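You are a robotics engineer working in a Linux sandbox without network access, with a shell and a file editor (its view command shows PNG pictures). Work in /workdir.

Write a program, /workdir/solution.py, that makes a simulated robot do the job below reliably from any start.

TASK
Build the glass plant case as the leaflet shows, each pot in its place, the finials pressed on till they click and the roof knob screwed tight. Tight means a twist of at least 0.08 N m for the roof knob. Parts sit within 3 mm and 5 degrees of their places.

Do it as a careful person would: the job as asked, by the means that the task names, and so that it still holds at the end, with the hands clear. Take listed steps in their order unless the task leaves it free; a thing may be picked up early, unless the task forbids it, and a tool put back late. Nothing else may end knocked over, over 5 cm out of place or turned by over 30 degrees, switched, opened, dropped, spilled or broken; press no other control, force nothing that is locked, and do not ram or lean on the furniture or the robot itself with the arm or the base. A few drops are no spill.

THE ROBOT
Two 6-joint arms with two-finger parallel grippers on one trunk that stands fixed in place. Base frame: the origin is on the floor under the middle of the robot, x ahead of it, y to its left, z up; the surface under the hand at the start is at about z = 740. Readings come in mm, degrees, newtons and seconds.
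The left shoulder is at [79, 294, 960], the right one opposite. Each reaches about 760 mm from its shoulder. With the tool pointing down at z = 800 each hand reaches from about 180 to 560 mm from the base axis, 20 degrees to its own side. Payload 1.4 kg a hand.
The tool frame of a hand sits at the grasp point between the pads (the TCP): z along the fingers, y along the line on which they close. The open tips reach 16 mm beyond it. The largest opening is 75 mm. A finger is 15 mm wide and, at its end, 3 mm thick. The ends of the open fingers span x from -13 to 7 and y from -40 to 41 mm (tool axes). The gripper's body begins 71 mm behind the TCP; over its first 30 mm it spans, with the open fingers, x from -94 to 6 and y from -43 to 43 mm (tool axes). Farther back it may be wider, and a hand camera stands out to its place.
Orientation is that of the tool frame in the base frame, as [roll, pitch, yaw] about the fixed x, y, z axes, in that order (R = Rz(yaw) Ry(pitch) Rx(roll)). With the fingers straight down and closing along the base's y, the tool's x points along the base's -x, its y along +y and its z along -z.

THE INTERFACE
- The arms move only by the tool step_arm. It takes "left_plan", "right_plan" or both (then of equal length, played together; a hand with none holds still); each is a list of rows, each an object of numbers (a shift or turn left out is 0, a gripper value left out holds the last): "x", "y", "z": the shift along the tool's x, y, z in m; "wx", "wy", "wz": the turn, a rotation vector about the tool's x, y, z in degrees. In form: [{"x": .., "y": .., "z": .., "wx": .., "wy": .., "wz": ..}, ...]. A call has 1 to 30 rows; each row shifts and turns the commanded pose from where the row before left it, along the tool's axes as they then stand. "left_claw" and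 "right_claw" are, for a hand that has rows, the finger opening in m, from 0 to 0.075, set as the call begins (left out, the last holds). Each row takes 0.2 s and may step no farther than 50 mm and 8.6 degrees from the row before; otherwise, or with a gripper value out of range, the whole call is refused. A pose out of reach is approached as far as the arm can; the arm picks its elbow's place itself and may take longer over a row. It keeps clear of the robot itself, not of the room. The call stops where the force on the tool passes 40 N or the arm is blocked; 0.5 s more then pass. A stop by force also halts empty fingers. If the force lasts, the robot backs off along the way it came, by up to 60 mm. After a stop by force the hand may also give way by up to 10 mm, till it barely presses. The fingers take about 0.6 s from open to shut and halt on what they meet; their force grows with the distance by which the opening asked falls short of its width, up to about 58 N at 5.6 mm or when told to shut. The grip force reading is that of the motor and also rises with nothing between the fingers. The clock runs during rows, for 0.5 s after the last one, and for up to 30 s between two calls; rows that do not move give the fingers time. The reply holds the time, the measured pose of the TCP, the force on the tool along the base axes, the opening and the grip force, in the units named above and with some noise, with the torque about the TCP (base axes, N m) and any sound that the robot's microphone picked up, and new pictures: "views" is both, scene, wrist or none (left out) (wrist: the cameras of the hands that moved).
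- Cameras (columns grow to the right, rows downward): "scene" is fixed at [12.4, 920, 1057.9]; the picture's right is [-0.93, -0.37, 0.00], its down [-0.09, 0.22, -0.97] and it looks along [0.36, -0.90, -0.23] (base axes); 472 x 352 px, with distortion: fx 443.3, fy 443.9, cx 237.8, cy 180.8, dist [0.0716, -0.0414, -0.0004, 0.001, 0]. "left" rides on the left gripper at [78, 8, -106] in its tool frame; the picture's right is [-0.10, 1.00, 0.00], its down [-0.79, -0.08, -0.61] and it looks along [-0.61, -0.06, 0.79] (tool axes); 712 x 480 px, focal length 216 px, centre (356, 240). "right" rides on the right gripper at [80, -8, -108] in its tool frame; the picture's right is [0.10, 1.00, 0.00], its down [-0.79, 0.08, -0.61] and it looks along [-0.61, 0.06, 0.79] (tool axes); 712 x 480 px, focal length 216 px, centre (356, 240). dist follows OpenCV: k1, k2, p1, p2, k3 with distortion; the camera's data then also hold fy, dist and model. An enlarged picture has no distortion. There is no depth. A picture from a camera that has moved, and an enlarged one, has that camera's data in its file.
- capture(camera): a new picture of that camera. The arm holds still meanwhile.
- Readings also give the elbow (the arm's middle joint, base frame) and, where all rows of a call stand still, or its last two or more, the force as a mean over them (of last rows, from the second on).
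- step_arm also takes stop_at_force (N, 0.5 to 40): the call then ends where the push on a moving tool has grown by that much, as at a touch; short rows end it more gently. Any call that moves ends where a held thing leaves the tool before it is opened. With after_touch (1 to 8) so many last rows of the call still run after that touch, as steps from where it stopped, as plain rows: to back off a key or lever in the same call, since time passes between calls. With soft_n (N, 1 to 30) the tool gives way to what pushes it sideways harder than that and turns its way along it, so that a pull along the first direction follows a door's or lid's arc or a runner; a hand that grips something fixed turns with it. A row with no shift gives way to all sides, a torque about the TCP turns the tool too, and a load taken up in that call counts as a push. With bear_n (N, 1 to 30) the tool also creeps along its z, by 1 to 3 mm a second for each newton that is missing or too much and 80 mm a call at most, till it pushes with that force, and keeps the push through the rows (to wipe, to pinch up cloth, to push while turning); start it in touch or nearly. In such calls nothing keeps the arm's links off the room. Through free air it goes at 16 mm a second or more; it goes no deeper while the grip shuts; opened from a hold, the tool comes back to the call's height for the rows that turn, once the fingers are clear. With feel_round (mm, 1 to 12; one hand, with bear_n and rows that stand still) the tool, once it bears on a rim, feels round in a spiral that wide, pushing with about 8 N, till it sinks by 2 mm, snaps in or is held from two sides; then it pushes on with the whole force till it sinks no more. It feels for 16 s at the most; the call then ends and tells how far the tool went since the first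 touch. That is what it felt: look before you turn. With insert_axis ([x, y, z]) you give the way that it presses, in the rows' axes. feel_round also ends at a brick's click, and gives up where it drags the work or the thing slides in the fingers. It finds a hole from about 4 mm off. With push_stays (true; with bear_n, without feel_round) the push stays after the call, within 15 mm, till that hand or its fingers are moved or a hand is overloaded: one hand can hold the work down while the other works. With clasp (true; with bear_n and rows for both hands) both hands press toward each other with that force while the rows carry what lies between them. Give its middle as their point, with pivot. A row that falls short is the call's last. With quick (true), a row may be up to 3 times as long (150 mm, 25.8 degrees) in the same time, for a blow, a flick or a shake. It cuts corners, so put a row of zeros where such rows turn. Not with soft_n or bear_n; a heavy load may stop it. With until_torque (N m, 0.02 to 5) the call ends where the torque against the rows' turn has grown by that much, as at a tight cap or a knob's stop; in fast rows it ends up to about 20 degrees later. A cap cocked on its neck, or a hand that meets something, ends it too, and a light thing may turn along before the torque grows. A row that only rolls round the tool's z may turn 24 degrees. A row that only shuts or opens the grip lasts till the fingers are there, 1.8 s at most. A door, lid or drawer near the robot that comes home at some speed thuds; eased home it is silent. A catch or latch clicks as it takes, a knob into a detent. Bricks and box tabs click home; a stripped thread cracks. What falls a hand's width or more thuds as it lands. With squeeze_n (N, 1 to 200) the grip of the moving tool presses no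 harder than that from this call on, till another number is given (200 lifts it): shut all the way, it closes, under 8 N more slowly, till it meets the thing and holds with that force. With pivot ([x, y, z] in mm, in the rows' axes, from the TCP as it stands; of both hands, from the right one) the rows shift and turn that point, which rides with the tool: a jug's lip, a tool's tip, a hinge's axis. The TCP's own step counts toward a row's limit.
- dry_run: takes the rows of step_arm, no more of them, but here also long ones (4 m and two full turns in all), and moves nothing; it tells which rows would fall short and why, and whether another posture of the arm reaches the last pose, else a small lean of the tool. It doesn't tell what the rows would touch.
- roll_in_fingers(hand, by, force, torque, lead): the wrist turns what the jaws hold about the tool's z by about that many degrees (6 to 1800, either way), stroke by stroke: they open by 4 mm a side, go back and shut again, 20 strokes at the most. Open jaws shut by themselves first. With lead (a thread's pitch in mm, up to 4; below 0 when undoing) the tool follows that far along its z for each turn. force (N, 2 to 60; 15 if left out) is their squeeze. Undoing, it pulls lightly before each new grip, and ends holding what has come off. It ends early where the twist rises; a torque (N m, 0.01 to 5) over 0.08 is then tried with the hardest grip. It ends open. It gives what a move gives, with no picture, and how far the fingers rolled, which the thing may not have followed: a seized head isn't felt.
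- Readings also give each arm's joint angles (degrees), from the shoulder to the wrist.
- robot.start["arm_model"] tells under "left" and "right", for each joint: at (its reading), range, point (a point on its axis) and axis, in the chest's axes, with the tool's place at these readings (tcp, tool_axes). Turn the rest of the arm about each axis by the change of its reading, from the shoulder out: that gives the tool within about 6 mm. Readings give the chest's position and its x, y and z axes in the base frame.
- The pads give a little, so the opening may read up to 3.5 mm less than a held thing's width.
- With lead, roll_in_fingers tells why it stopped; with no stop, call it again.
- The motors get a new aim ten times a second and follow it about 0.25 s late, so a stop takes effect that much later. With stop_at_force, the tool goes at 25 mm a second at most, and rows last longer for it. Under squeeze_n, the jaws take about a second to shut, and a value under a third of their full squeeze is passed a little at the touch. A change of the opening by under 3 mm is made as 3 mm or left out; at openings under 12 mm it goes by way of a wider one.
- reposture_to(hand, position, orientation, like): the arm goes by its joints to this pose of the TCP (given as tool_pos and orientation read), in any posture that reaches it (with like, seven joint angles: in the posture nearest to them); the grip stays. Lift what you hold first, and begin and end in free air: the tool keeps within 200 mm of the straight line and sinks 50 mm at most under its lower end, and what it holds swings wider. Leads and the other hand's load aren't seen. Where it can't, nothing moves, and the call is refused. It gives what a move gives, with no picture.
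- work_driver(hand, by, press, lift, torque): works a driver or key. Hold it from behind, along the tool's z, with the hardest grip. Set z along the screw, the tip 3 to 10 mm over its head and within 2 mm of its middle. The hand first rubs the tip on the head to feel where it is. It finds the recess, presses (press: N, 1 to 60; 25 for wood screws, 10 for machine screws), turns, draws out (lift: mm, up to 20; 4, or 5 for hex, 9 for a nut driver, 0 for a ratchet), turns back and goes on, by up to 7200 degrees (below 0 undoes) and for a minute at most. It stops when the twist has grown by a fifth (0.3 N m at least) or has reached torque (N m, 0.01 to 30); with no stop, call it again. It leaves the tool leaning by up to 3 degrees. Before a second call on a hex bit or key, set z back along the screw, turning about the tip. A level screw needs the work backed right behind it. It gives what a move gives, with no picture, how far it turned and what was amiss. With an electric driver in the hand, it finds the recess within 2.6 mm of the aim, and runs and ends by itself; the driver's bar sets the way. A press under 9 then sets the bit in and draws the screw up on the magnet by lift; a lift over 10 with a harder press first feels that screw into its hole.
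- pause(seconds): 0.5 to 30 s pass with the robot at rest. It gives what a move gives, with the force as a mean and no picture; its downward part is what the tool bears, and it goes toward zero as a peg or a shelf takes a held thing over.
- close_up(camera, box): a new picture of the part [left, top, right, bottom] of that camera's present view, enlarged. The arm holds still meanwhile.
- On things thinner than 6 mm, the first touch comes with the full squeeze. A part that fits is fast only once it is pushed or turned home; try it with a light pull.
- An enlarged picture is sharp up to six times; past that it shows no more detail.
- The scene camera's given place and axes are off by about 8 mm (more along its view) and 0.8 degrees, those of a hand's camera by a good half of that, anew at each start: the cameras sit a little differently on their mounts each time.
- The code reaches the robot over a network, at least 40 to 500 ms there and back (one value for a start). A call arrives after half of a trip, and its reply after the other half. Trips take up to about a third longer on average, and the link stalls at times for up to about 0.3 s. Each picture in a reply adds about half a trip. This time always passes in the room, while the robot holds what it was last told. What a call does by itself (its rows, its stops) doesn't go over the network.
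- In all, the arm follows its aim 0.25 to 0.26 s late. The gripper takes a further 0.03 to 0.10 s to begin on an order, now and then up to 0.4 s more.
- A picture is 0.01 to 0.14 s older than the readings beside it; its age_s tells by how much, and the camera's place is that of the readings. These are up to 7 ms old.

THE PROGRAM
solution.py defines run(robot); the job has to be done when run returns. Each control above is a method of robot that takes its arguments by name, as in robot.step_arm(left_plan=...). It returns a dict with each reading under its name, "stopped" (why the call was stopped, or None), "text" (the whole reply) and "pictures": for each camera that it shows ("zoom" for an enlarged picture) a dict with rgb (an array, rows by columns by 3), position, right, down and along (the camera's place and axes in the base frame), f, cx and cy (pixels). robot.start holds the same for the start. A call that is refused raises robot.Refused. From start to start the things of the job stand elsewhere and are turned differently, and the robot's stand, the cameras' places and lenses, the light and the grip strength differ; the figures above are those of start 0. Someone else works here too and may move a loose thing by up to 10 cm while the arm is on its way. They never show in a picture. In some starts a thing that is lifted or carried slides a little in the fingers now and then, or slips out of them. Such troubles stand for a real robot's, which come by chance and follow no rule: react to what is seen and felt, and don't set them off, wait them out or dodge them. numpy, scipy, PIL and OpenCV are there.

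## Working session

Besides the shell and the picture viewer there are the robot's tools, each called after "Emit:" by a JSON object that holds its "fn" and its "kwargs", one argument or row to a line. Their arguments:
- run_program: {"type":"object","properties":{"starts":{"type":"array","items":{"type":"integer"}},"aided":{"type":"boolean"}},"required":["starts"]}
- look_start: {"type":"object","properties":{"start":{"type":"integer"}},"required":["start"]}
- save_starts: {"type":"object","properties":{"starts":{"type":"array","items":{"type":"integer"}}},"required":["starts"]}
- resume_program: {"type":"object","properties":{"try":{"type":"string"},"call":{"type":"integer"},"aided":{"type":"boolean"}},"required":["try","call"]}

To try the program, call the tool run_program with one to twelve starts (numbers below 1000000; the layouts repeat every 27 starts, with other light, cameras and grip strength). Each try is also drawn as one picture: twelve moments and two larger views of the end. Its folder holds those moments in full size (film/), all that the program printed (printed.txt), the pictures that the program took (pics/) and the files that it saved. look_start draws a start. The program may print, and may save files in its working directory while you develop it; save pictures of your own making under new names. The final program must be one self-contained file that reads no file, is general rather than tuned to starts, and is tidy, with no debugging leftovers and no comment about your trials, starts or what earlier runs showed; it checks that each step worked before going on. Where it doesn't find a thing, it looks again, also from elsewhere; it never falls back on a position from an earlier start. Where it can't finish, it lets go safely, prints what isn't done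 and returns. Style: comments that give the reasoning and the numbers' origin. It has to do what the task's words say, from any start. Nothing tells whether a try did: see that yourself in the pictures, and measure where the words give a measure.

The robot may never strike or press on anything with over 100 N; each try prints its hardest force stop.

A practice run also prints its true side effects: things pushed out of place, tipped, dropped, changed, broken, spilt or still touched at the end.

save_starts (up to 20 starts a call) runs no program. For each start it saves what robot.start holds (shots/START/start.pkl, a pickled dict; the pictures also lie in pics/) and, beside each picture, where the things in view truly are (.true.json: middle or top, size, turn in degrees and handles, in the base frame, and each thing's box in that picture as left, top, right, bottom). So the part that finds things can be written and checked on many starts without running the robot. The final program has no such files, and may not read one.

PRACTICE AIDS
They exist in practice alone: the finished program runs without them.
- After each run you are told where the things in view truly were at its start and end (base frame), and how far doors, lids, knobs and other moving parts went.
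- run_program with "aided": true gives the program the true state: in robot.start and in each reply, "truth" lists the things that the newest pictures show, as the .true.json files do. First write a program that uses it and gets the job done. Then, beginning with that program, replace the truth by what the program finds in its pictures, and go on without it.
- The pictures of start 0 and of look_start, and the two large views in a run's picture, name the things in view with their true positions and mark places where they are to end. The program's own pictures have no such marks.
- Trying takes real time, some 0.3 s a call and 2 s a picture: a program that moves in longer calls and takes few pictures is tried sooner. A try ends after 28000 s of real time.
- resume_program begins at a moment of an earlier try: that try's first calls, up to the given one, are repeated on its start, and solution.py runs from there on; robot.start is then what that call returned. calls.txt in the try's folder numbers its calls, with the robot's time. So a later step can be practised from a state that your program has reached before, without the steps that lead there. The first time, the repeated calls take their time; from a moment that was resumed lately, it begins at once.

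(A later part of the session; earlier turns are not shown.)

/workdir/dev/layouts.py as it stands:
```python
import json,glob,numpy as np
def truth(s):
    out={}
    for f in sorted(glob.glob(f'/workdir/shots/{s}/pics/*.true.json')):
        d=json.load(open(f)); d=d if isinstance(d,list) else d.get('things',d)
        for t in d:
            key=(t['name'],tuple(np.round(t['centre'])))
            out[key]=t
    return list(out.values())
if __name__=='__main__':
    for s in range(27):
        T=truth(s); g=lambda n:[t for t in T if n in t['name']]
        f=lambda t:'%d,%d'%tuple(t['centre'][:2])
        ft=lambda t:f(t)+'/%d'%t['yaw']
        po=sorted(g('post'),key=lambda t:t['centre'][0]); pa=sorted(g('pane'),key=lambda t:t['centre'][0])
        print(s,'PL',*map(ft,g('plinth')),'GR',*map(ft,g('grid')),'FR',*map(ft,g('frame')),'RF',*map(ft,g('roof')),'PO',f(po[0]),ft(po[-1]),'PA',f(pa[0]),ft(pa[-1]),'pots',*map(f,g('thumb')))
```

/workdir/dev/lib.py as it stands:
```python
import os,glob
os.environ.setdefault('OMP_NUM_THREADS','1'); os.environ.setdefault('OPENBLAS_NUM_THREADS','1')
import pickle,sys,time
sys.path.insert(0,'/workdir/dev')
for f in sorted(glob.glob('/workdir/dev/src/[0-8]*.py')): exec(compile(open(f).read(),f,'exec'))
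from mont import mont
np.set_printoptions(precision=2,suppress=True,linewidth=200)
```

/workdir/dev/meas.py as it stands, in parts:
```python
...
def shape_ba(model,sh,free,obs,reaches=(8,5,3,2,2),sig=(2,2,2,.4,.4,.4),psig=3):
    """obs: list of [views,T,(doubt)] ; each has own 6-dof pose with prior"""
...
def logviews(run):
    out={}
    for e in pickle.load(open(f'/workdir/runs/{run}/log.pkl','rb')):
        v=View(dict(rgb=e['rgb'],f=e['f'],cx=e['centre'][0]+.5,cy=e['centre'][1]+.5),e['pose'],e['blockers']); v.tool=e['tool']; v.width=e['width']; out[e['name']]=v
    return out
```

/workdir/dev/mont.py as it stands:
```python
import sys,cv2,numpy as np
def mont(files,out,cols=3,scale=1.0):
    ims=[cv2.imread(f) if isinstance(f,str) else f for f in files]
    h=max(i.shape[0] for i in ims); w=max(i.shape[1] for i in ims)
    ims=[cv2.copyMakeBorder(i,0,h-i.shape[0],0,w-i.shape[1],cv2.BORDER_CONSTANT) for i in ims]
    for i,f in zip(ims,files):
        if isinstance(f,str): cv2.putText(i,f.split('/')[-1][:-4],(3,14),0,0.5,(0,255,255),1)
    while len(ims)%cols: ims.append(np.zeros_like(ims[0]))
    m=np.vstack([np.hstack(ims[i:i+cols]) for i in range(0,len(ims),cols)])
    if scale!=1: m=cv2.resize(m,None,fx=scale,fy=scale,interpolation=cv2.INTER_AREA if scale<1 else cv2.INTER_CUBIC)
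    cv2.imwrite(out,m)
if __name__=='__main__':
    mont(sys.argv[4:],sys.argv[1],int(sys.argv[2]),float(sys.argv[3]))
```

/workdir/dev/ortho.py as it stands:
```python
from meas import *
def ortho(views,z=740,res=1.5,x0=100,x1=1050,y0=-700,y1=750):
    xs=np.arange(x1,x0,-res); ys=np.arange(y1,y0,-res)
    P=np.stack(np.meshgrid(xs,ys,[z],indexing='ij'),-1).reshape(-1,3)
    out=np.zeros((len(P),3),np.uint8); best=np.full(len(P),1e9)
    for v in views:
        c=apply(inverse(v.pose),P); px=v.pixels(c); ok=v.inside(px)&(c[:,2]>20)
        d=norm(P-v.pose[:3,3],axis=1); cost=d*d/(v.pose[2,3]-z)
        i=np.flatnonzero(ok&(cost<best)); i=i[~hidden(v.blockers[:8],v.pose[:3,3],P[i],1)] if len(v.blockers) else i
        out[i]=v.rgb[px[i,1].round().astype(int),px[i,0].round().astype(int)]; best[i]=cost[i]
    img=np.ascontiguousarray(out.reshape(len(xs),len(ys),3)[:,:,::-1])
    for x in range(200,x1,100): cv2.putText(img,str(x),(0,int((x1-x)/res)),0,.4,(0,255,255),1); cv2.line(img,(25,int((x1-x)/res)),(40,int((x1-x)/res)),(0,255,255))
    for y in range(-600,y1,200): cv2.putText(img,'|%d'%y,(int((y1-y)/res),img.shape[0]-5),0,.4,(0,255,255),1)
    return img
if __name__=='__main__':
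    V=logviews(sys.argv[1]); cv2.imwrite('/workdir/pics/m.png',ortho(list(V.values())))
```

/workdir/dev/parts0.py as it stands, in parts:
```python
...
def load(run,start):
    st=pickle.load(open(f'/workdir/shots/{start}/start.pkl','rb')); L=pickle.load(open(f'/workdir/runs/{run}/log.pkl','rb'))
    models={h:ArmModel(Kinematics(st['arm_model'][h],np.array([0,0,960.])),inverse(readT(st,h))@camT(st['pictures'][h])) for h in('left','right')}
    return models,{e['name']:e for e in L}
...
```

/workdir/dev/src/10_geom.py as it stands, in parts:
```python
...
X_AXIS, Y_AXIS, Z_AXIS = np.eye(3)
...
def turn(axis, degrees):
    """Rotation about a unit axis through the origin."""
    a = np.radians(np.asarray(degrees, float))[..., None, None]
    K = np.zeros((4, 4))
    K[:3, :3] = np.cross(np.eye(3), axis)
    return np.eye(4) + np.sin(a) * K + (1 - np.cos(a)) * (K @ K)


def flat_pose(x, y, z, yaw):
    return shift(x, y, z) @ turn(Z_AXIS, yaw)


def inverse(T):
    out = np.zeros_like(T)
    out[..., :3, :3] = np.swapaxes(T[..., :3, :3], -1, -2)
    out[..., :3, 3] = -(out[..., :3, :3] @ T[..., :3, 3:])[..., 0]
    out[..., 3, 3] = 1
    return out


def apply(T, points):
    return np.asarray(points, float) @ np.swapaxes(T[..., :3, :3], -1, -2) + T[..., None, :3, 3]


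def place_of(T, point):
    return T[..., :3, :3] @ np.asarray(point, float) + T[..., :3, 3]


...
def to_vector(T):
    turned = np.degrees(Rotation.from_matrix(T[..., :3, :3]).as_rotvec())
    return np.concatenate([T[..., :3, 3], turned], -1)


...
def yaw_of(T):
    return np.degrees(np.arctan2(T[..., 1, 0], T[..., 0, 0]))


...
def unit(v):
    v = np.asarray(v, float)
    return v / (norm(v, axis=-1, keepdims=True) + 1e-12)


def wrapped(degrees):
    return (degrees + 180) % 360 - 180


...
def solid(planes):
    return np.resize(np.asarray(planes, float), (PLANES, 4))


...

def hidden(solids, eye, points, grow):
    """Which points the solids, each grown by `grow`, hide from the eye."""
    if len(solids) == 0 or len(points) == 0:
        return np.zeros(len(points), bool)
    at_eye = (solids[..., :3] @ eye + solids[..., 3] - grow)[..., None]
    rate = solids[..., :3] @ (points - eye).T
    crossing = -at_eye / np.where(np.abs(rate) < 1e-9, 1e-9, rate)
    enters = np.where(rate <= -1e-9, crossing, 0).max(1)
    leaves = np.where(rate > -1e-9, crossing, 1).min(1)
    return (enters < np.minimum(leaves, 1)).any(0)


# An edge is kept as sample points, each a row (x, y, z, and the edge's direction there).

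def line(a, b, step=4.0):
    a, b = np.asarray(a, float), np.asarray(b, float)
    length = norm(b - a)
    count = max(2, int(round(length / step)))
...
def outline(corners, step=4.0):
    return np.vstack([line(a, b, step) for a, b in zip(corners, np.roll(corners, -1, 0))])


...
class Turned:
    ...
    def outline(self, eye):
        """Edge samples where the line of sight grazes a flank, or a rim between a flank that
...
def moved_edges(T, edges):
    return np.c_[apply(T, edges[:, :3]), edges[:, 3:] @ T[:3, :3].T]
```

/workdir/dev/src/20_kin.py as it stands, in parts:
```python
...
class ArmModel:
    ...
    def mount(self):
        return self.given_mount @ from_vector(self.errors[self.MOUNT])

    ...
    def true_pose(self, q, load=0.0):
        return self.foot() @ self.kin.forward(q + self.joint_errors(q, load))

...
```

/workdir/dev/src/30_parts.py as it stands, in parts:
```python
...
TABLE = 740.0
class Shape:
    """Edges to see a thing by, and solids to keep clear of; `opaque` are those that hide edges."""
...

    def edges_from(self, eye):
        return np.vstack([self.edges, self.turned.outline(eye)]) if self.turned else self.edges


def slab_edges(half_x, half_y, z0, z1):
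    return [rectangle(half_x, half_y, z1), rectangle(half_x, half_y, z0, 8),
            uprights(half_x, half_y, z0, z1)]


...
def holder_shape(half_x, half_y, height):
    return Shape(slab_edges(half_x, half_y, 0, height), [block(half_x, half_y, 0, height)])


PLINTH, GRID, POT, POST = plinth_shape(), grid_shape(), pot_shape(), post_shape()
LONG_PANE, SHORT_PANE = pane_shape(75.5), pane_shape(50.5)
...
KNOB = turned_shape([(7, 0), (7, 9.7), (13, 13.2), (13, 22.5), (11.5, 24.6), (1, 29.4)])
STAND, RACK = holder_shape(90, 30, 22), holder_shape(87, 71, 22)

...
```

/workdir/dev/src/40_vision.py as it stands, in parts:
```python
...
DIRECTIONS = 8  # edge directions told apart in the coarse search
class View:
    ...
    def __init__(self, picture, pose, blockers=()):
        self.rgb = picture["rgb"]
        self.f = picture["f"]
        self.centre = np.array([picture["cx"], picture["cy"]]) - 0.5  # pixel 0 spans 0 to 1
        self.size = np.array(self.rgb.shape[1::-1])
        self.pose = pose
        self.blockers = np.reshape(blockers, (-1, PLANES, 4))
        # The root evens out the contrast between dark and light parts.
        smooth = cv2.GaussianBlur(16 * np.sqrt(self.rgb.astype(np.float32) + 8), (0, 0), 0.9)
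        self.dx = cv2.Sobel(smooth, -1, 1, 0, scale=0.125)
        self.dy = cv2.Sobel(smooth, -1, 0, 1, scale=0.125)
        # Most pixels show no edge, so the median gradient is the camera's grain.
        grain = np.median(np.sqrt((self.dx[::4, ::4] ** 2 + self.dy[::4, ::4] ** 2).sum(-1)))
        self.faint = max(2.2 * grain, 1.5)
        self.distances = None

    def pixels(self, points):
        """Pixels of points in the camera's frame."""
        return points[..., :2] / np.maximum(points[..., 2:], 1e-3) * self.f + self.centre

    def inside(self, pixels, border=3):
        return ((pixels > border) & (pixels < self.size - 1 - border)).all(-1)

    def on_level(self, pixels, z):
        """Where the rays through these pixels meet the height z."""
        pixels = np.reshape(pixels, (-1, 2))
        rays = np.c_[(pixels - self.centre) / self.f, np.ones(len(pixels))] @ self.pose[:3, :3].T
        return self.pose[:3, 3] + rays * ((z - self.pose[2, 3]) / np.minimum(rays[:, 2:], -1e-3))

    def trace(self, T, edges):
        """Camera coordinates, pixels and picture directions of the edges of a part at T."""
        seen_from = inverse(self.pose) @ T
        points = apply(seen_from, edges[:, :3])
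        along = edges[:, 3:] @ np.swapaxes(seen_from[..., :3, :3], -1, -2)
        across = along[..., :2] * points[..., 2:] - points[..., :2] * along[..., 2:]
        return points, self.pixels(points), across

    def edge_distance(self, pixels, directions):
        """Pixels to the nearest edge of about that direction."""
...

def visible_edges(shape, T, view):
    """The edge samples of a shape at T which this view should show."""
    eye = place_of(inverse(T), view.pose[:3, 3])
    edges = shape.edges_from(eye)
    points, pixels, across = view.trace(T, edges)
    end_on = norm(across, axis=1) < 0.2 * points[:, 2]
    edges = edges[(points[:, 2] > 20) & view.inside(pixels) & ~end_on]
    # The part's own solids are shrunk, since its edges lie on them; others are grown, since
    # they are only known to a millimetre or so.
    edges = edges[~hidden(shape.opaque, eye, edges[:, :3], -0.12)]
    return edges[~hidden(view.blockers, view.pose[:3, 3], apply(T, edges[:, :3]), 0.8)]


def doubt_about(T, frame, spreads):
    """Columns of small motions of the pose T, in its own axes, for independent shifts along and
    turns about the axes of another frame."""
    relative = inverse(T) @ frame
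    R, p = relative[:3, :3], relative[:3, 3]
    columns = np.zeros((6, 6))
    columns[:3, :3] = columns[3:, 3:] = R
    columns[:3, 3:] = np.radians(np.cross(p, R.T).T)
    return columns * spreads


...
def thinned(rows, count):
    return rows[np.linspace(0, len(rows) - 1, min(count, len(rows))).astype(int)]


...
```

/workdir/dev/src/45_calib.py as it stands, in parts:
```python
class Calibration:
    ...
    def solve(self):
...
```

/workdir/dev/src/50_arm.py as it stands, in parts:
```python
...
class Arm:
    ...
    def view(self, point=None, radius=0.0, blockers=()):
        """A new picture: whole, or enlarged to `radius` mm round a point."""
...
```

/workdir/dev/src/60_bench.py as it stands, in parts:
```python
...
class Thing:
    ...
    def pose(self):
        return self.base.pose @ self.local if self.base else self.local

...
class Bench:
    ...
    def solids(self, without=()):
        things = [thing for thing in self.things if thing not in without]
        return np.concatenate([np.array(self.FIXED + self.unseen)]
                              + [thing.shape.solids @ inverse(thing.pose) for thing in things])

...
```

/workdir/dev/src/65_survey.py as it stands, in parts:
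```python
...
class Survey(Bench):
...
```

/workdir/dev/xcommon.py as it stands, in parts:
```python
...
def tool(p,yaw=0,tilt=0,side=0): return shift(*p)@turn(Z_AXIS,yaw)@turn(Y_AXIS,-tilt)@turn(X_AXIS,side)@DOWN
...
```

```bash
cd /workdir/dev && cat > t_cal2.py <<'EOF'
from lib import *
class R: pass
D={'left':[],'right':[]}
for run in sorted(glob.glob('/workdir/runs/013_*')):
    c=pickle.load(open(run+'/cal.pkl','rb')); r=R(); r.start=c['start']; b=Survey(r); C=b.calibration
    P=c['plinth']
    for a,e in zip(b.arms,c['errors']): a.model.errors=e.copy()
    C.resting={'plinth':np.array([*P[:3,3],yaw_of(P)])}; C.sightings=c['sightings']
    C.solve();C.solve(); P=flat_pose(*C.resting['plinth']); out=[]
    for a in b.arms:
        if len(C.sightings[a.hand])<6: continue
        E=np.array([to_vector(inverse(P)@a.model.true_pose(q)@a.model.mount()@seen) for q,l,seen,w,_ in C.sightings[a.hand]])
        D[a.hand].append([np.sqrt((E[:,:3]**2).sum(1).mean()),*np.mean([to_vector(a.model.mount()@seen) for seen,w in c['fingers'][a.hand]],0)])
for h in D: print(h,np.mean(D[h],0),np.std(D[h],0))
for a in b.arms: print(a.kin.tool[:3,3],a.kin.points[[1,2,3,4]].ravel(),to_vector(a.model.given_mount))
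m=r.start['arm_model']; print(m['right'])
EOF
python3 t_cal2.py
```

```text
left [ 0.73 -0.46  0.08  0.21 -0.1   0.19  0.08] [0.21 0.34 0.48 0.74 0.12 0.09 0.15]
right [ 0.95 -0.19  0.12 -0.54  0.    0.04 -0.08] [0.33 1.08 0.93 1.06 0.1  0.1  0.23]
[  63.77  300.03 1709.17] [  79.8   300.    959.9    79.83  300.   1223.89   19.79  300.   1468.86   19.82  300.   1542.86] [  80.14    8.   -108.07  -28.52  -31.47   91.8 ]
[  63.83 -299.95 1709.27] [  79.8  -300.    959.9    79.81 -300.   1223.95   19.84 -300.   1468.96   19.83 -300.   1543.06] [  79.69   -6.81 -106.4   -30.61  -27.76   81.15]
{'at': [-40.74, 4.31, 0.0, 89.49, 85.92, 90.53, -40.68], 'range': [[-148.0, 173.0], [-88.0, 118.0], [0.0, 0.0], [2.0, 175.0], [-88.0, 88.0], [2.0, 178.0], [-118.0, 118.0]], 'point': [[60.0, -300.0, -40.9], [75.2, -313.0, 0.0], [75.2, -313.0, 0.0], [90.2, -326.0, 263.3], [278.4, -488.2, 306.9], [308.6, -514.2, 233.0], [278.6, -488.8, 197.6]], 'axis': [[0.0, 0.0, 1.0], [0.6527, 0.7576, 0.0], [0.0, 0.0, 0.0], [0.6527, 0.7576, 0.0], [0.6527, 0.7576, 0.0], [-0.7576, 0.6527, -0.0048], [-0.0023, -0.0101, -0.9999]], 'slides': [False, False, False, False, False, False, False], 'tcp': [234.3, -490.0, 66.7], 'tool_axes': [[-1.0, 0.0011, 0.0023], [0.0011, 1.0, -0.0101], [-0.0023, -0.0101, -0.9999]]}
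```

```bash
cd /workdir/dev && python3 - <<'EOF'
from ortho import *
ims=[]
for r in ['012_start3','012_start9','012_start26']+['013_start%d'%s for s in (0,1,5,6,7,8,10,11,13)]:
    V=logviews(r); im=ortho([v for k,v in V.items() if 'L' not in k],res=2.2,x0=130,x1=850,y0=-640,y1=720); cv2.putText(im,r[9:],(60,20),0,.7,(0,0,255),2); ims.append(im)
mont(ims,'/workdir/pics/m.png',3,1)
EOF
```

```text
(no output)
```

View /workdir/pics/m.png

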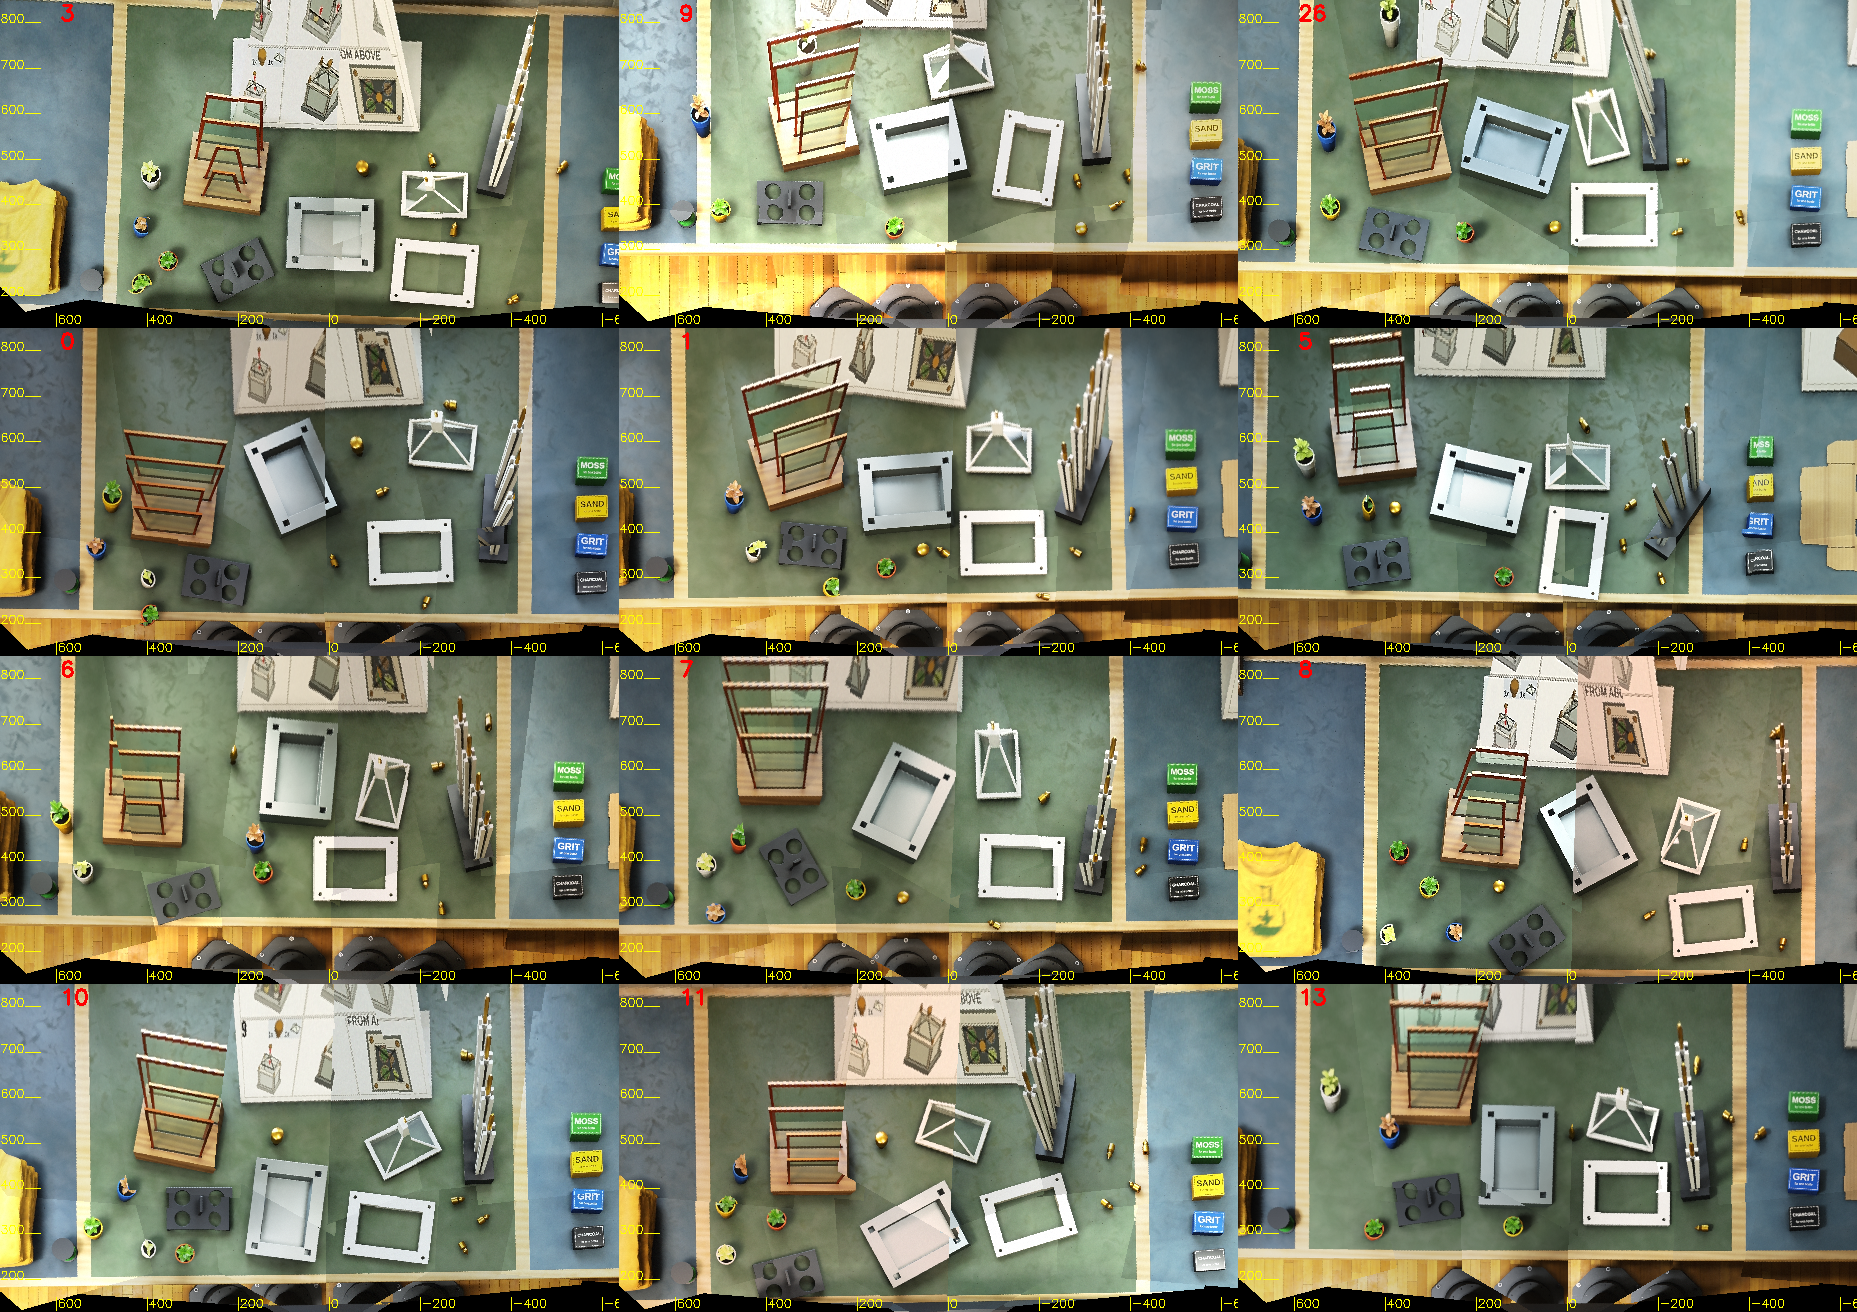

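```bash
cd /workdir/dev && python3 - <<'EOF'
from meas import *
ims=[]
for s in (10,11,8):
    V=logviews(f'013_start{s}')
    ims+=[np.ascontiguousarray(V[k].rgb[:,:,::-1]) for k in ('lL','rL')]
mont(ims[:4],'/workdir/pics/m.png',2,1)
EOF
```

```text
(no output)
```

View /workdir/pics/m.png

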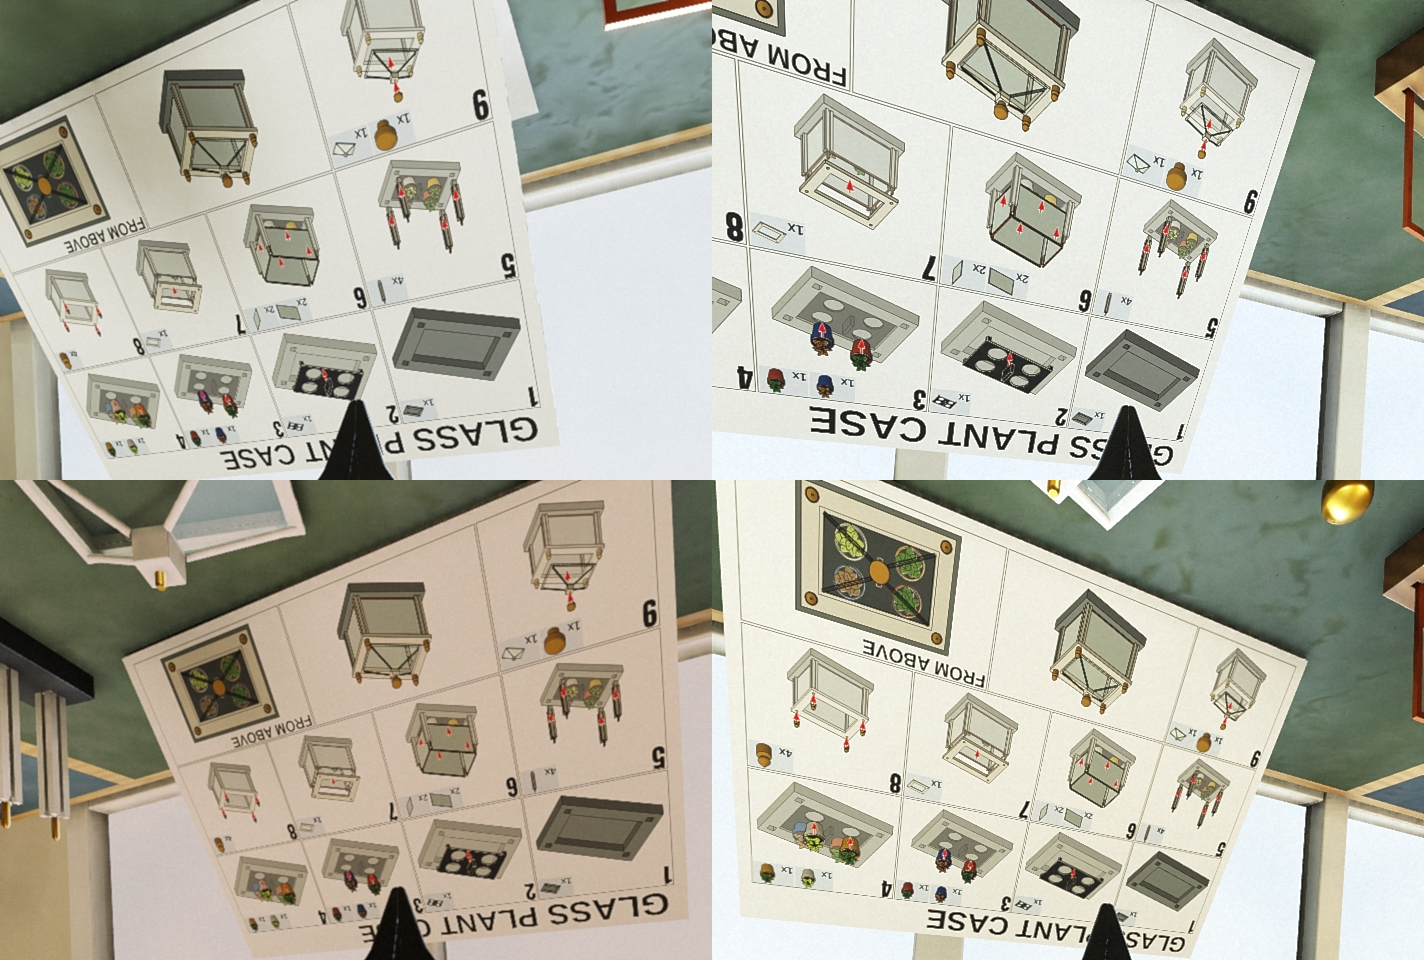

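```bash
cd /workdir/dev && python3 - <<'EOF'
from meas import *
def ray(v,p): return v.pose[:3,3],unit(v.pose[:3,:3]@np.r_[(np.array(p)-v.centre)/v.f,1])
def tri(*a):
    A=0;b=0
    for v,p in a: o,d=ray(v,p); M=np.eye(3)-np.outer(d,d); A=A+M; b=b+M@o
    return np.linalg.solve(A,b)
V=logviews('013_start11')
br=V['lL'].on_level((122,178),743)[0]; bl=V['rL'].on_level((595,180),743)[0]; tr=tri((V['lL'],(255,477)),(V['rL'],(29,437)))
print(br,bl,tr,norm(br-bl))
T=flat_pose(*((br+bl)/2)[:2],740,np.degrees(np.arctan2(*(bl-br)[1::-1]))-90); print(apply(inverse(T),[br,bl,tr]))
def model(w,dx,h,z0): return Shape([outline([(0,-w,z0),(0,w,z0),(dx,w,h),(dx,-w,h)],10)],[],opaque=[])
p=apply(inverse(T),[tr])[0]
obs=[[[V[k]],T.copy(),(3,3,1,.2,.2,1)] for k in ('lL','rL','l1','r1')]
print(shape_ba(model,dict(w=norm(br-bl)/2,dx=p[0],h=p[2],z0=3),['w','dx','h','z0'],obs,psig=10))
EOF
```

```text
[ 629.45 -174.66  743.  ] [627.41 245.22 743.  ] [ 786.8  -175.64 1005.04] 419.88508298761155
[[   0.   -209.94    3.  ]
 [   0.    209.94    3.  ]
 [ 157.34 -211.68  265.04]]
med 0.1 380 w=210.63(0.84) dx=151.32(1.11) h=263.65(0.67) z0=2.77(1.25)
{'w': np.float64(210.6273027058584), 'dx': np.float64(151.3232345391338), 'h': np.float64(263.6502082614061), 'z0': np.float64(2.765620998845729)}
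```

```bash
cd /workdir && python3 - <<'EOF'
s=open('dev/src/40_vision.py').read()
old=s[s.index("def visible_edges("):s.index("def doubt_about(")]
new='''def visible_edges(shape, T, view):
    """The edge samples of a shape at T which this view should show."""
    edges = shape.edges_from(place_of(inverse(T), view.eye))
    points, _, across = view.trace(T, edges)
    edges = edges[norm(across, axis=1) > 0.2 * points[:, 2]]  # not those seen end on
    return edges[view.shows(apply(T, edges[:, :3]))]


'''
s=s.replace(old,new)
s=s.replace('''        self.pose = pose
        self.blockers''','''        self.pose, self.eye = pose, pose[:3, 3]
        self.blockers''')
old=s[s.index("    def on_level("):s.index("    def trace(")]
new='''    def shows(self, points):
        """Which points are in the picture and not hidden. The blockers are grown a little, since
        they are only known to a millimetre or so."""
        local = apply(inverse(self.pose), points)
        shown = self.inside(self.pixels(local)) & (local[:, 2] > 20)
        shown[shown] = ~hidden(self.blockers, self.eye, points[shown], 0.8)
        return shown

    def colours(self, points):
        """The shares of red, green and blue at those of the points that the picture shows."""
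        shown = self.shows(points)
        columns, rows = self.pixels(apply(inverse(self.pose), points[shown])).round().astype(int).T
        rgb = self.rgb[rows, columns] + 6.0  # so that black counts as grey
        return shown, rgb / rgb.sum(1, keepdims=True)

'''
s=s.replace(old,new)
open('dev/src/40_vision.py','w').write(s)

s=open('dev/src/30_parts.py').read()
old=s[s.index("    def edges_from(self, eye):"):s.index("def slab_edges")]
new='''    def edges_from(self, eye):
        """The edges that face the eye. The solids are shrunk, since the edges lie on them."""
        edges = np.vstack([self.edges, self.turned.outline(eye)]) if self.turned else self.edges
        return edges[~hidden(self.opaque, eye, edges[:, :3], -0.12)]


'''
s=s.replace(old,new)
s=s.replace('''PLINTH, GRID, POT, POST =''','''def easel_shape():
    """The leaflet's board, which leans back by 30 degrees."""
    edges = [outline([(0, -210, 3), (0, 210, 3), (150, 210, 263), (150, -210, 263)], 10)]
    body = solid([[-0.866, 0, 0.5, -1.5], [0, 1, 0, -210], [0, -1, 0, -210], [0, 0, 1, -265],
                  [1, 0, 0, -190], [0, 0, -1, 0]])
    return Shape(edges, [body])


PLINTH, GRID, POT, POST =''')
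s=s.replace("STAND, RACK = holder_shape(90, 30, 22), holder_shape(87, 71, 22)","STAND, RACK, EASEL = holder_shape(90, 30, 22), holder_shape(87, 71, 22), easel_shape()")
open('dev/src/30_parts.py','w').write(s)

s=open('dev/src/10_geom.py').read()
old=s[s.index("def hidden("):s.index("# An edge is kept")]
new='''def hidden(solids, eye, points, grow):
    """Which points the solids, each grown by `grow`, hide from the eye."""
    out = np.zeros(len(points), bool)
    rays = (points - eye).T.astype(np.float32)
    batch = max(1, 20000 // max(len(points), 1))
    for first in range(0, len(solids), batch):
        planes = solids[first:first + batch].astype(np.float32)
        at_eye = (planes[..., :3] @ eye.astype(np.float32) + planes[..., 3] - grow)[..., None]
        rate = planes[..., :3] @ rays
        crossing = -at_eye / np.where(np.abs(rate) < 1e-6, 1e-6, rate)
        enters = np.where(rate <= -1e-6, crossing, 0).max(1)
        leaves = np.where(rate > -1e-6, crossing, 1).min(1)
        out |= (enters < np.minimum(leaves, 1)).any(0)
    return out


'''
s=s.replace(old,new)
open('dev/src/10_geom.py','w').write(s)
EOF
grep -n "on_level" -r dev/src; cat dev/m_parts.py | grep -n -i -E "rack|stand" | head; python3 - <<'EOF'
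import sys; sys.path.insert(0,'/workdir/dev')
import json,glob
d=json.load(open(sorted(glob.glob('/workdir/shots/11/pics/*scene.true.json'))[0])); d=d if isinstance(d,list) else d.get('things',d)
print(set(t['name'] for t in d)); print(d[0])
from layouts import truth
import collections
print(collections.Counter(t['name'] for s in range(27) for t in truth(s)))
print([t for s in range(27) for t in truth(s) if 'fini' in t['name'] or 'knob' in t['name']][:3])
EOF
```

```text
37:def stand(hx=92,hy=22,h=21):
40:def rack(hx=90,hy=75,h=20):
73:    go(stand,G@flat_pose(521.5,-363,740,-12),[V('R6',1),V('R7',1),V('R7',3),V('R6',3)],['hx','hy','h'],reaches=(15,10,6,3,2),show=2)
74:    go(rack,G@flat_pose(455,235.5,740,-96),[V('L10'),V('L12'),V('L11')],['hx','hy','h'],reaches=(15,10,6,3,2),show=2)
{'case plinth', 'long pane', 'pot grid', 'white thumb pot', 'blue thumb pot', 'yellow thumb pot', 'orange thumb pot', 'short pane', 'top frame', 'glazed roof', 'corner post'}
{'name': 'case plinth', 'centre': [296.0, 63.0, 752.0], 'size': [196.0, 146.0, 24.0], 'yaw': -63.0, 'tilt': 0, 'foot_top_z': [740.0, 764.0], 'box': [168, 183, 240, 240]}
Counter({'corner post': 108, 'short pane': 54, 'long pane': 54, 'case plinth': 27, 'pot grid': 27, 'orange thumb pot': 27, 'blue thumb pot': 27, 'yellow thumb pot': 27, 'white thumb pot': 27, 'top frame': 27, 'glazed roof': 27})
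[]
```

```bash
cd /workdir && cat > dev/src/42_search.py <<'EOF'


def plan_edges(parts):
    """Sparse edges for the coarse search, from pairs of a shape and its pose: what shows from
    above, at a few heights only."""
    edges = np.vstack([moved_edges(T, shape.edges_from(place_of(inverse(T), (0, 0, 600))))
                       for shape, T in parts])
    edges[:, 2] = 6 * np.round(edges[:, 2] / 6)
    heights, counts = np.unique(edges[:, 2], return_counts=True)
    return thinned(edges[np.isin(edges[:, 2], heights[np.argsort(-counts)[:4]])], 70)


class Search:
    """Maps of a part of the table, made from some views, in which things are looked for."""

    CELL = 4.0

    def __init__(self, views, slack=5.0, middle=(470, 40), half=(370, 680)):
        self.views, self.slack = views, slack
        steps = [np.arange(m - h, m + h, self.CELL) for m, h in zip(middle, half)]
        self.cells = np.stack(np.meshgrid(*steps, [TABLE], indexing="ij"), -1)[:, :, 0]
        self.size = self.cells.shape[:2]
        self.level, self.edge_map = functools.cache(self.level), functools.cache(self.edge_map)

    def level(self, z):
        """For each view, the cells that it shows at this height, and where it shows them."""
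        out = []
        for view in self.views:
            cells = self.cells.reshape(-1, 3) + (0, 0, z)
            shown = np.flatnonzero(view.shows(cells))
            points = apply(inverse(view.pose), cells[shown]).astype(np.float32)
            allowed = np.maximum(self.slack * view.f / norm(points, axis=1), 1.8)
            out.append((view, shown, points, view.pixels(points), allowed))
        return out

    def edge_map(self, z, heading, slope):
        """For each cell, how near to it the views show an edge of this height and direction."""
        total = np.full(np.prod(self.size), 0.02, np.float32)  # an unseen cell counts a little
        weight = np.full(len(total), 0.1, np.float32)
        for view, shown, points, pixels, allowed in self.level(z):
            along = (turn(Z_AXIS, heading) @ turn(Y_AXIS, -slope))[:3, 0] @ view.pose[:3, :3]
            across = along[:2] * points[:, 2:] - points[:, :2] * along[2]
            total[shown] += np.maximum(1 - (view.edge_distance(pixels, across) / allowed) ** 2, 0)
            weight[shown] += 1
        return (total / weight).reshape(self.size)

    def places(self, edges, yaws, count, liking=1.0):
        """The best few distinct poses on the table for a set of edges."""
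        peaks, step = [], 180 / DIRECTIONS
        for yaw in yaws:
            score = np.zeros(self.size, np.float32)
            for x, y, z, *along in moved_edges(turn(Z_AXIS, yaw), edges):
                dx, dy, dz = np.multiply(along, -1 if along[2] < 0 else 1)
                slope = 30 * round(np.degrees(np.arcsin(min(dz, 1))) / 30)
                heading = step * round(np.degrees(np.arctan2(dy, dx)) / step)
                heading = 0 if slope == 90 else heading % (360 if slope else 180)
                (i0, i1), (j0, j1) = ((max(k, 0), n + min(k, 0)) for k, n in
                                      zip((round(x / self.CELL), round(y / self.CELL)), self.size))
                if i0 < i1 and j0 < j1:
                    rows, columns = (slice(n - b, n - a) for n, a, b in zip(self.size, (i0, j0), (i1, j1)))
                    score[rows, columns] += self.edge_map(round(z), heading, slope)[i0:i1, j0:j1]
            score *= liking
            score[score < cv2.dilate(score, np.ones((7, 7)))] = 0
            for index in np.argpartition(-score, count, axis=None)[:count]:
                peaks.append((score.flat[index], *self.cells.reshape(-1, 3)[index, :2], yaw))
        chosen = []
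        for score, x, y, yaw in sorted(peaks, reverse=True):
            alike = (np.hypot(x - a, y - b) < 12 and abs(wrapped(yaw - c)) < 20 for a, b, c in chosen)
            if score > 0 and len(chosen) < count and not any(alike):
                chosen.append((x, y, yaw))
        return [flat_pose(x, y, TABLE, yaw) for x, y, yaw in chosen]

    def colour_maps(self, z):
        """For each view, the colour of each cell at this height; NaN where it isn't shown."""
        maps = np.full((len(self.views), np.prod(self.size), 3), np.nan, np.float32)
        for colours, view in zip(maps, self.views):
            shown, found = view.colours(self.cells.reshape(-1, 3) + (0, 0, z))
            colours[shown] = found
        return maps.reshape(-1, *self.size, 3)

    def brass(self, z):
        """How much yellower than its surroundings each cell is at this height."""
        maps = self.colour_maps(z)
        yellow = np.minimum(maps[..., 0], 1.25 * maps[..., 1]) - maps[..., 2]
        mean = np.nansum(yellow, 0) / np.maximum(np.isfinite(yellow).sum(0), 1)
        mean = mean.astype(np.float32)
        # Opening with a square wider than a finial or the knob leaves only their surroundings.
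        around = cv2.morphologyEx(mean, cv2.MORPH_OPEN, np.ones((11, 11)))
        return cv2.GaussianBlur(mean - around, (0, 0), 1.0)

    def mat(self):
        """The outline of the work mat, whose colour is the commonest on the table."""
        maps = self.colour_maps(0)
        middle = (np.abs(self.cells[..., :2] - (480, 50)) < (170, 350)).all(-1)
        plain = np.zeros(self.size, np.uint8)
        for colours in maps:
            if np.isfinite(colours[middle]).sum() > 6000:
                plain |= norm(colours - np.nanmedian(colours[middle], 0), axis=-1) < 0.03
        _, labels, stats, _ = cv2.connectedComponentsWithStats(cv2.erode(plain, np.ones((3, 3))))
        large = 1 + np.flatnonzero(stats[1:, cv2.CC_STAT_AREA] > 0.1 * stats[1:, cv2.CC_STAT_AREA].max())
        return cv2.convexHull(self.cells[np.isin(labels, large)][:, :2].astype(np.float32))
EOF
cat > dev/t_det.py <<'EOF'
from ortho import *
from layouts import truth
def views(run):
    return [v for k,v in logviews(run).items() if 'L' not in k]
RUNS={int(r.split('start')[1]):r.split('/')[-1] for r in sorted(glob.glob('/workdir/runs/01[1-4]_*')) if os.path.exists(r+'/cal.pkl')}
if __name__=='__main__':
  ims=[]
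  for s in map(int,sys.argv[1:]):
    V=views(RUNS[s]); t=time.time(); S=Search(V); B=S.brass(9); t1=time.time()-t; H=S.mat(); print(t1,time.time()-t)
    im=cv2.cvtColor(np.uint8(np.clip(B*900,0,255)),cv2.COLOR_GRAY2BGR)
    cv2.polylines(im,[np.int32((H[:,0]-S.cells[0,0,:2])/4)[:,::-1]],True,(0,255,0))
    ims.append(cv2.resize(im[::-1,::-1],None,fx=1.6,fy=1.6))
  mont(ims,'/workdir/pics/m.png',3,1)
EOF
cd dev && python3 t_det.py 3 9 26 0 1 5 6 7 8 10 11 13
```

```text
0.15940499305725098 0.33080625534057617
0.13288664817810059 0.29270219802856445
0.13667535781860352 0.3331606388092041
0.16275739669799805 0.3437509536743164
0.1364145278930664 0.2984597682952881
0.13919329643249512 0.3009636402130127
0.14586234092712402 0.3154029846191406
0.137864351272583 0.2963409423828125
0.13332366943359375 0.2969856262207031
0.13843035697937012 0.30791592597961426
0.14103221893310547 0.29926204681396484
0.13318920135498047 0.29750490188598633
```

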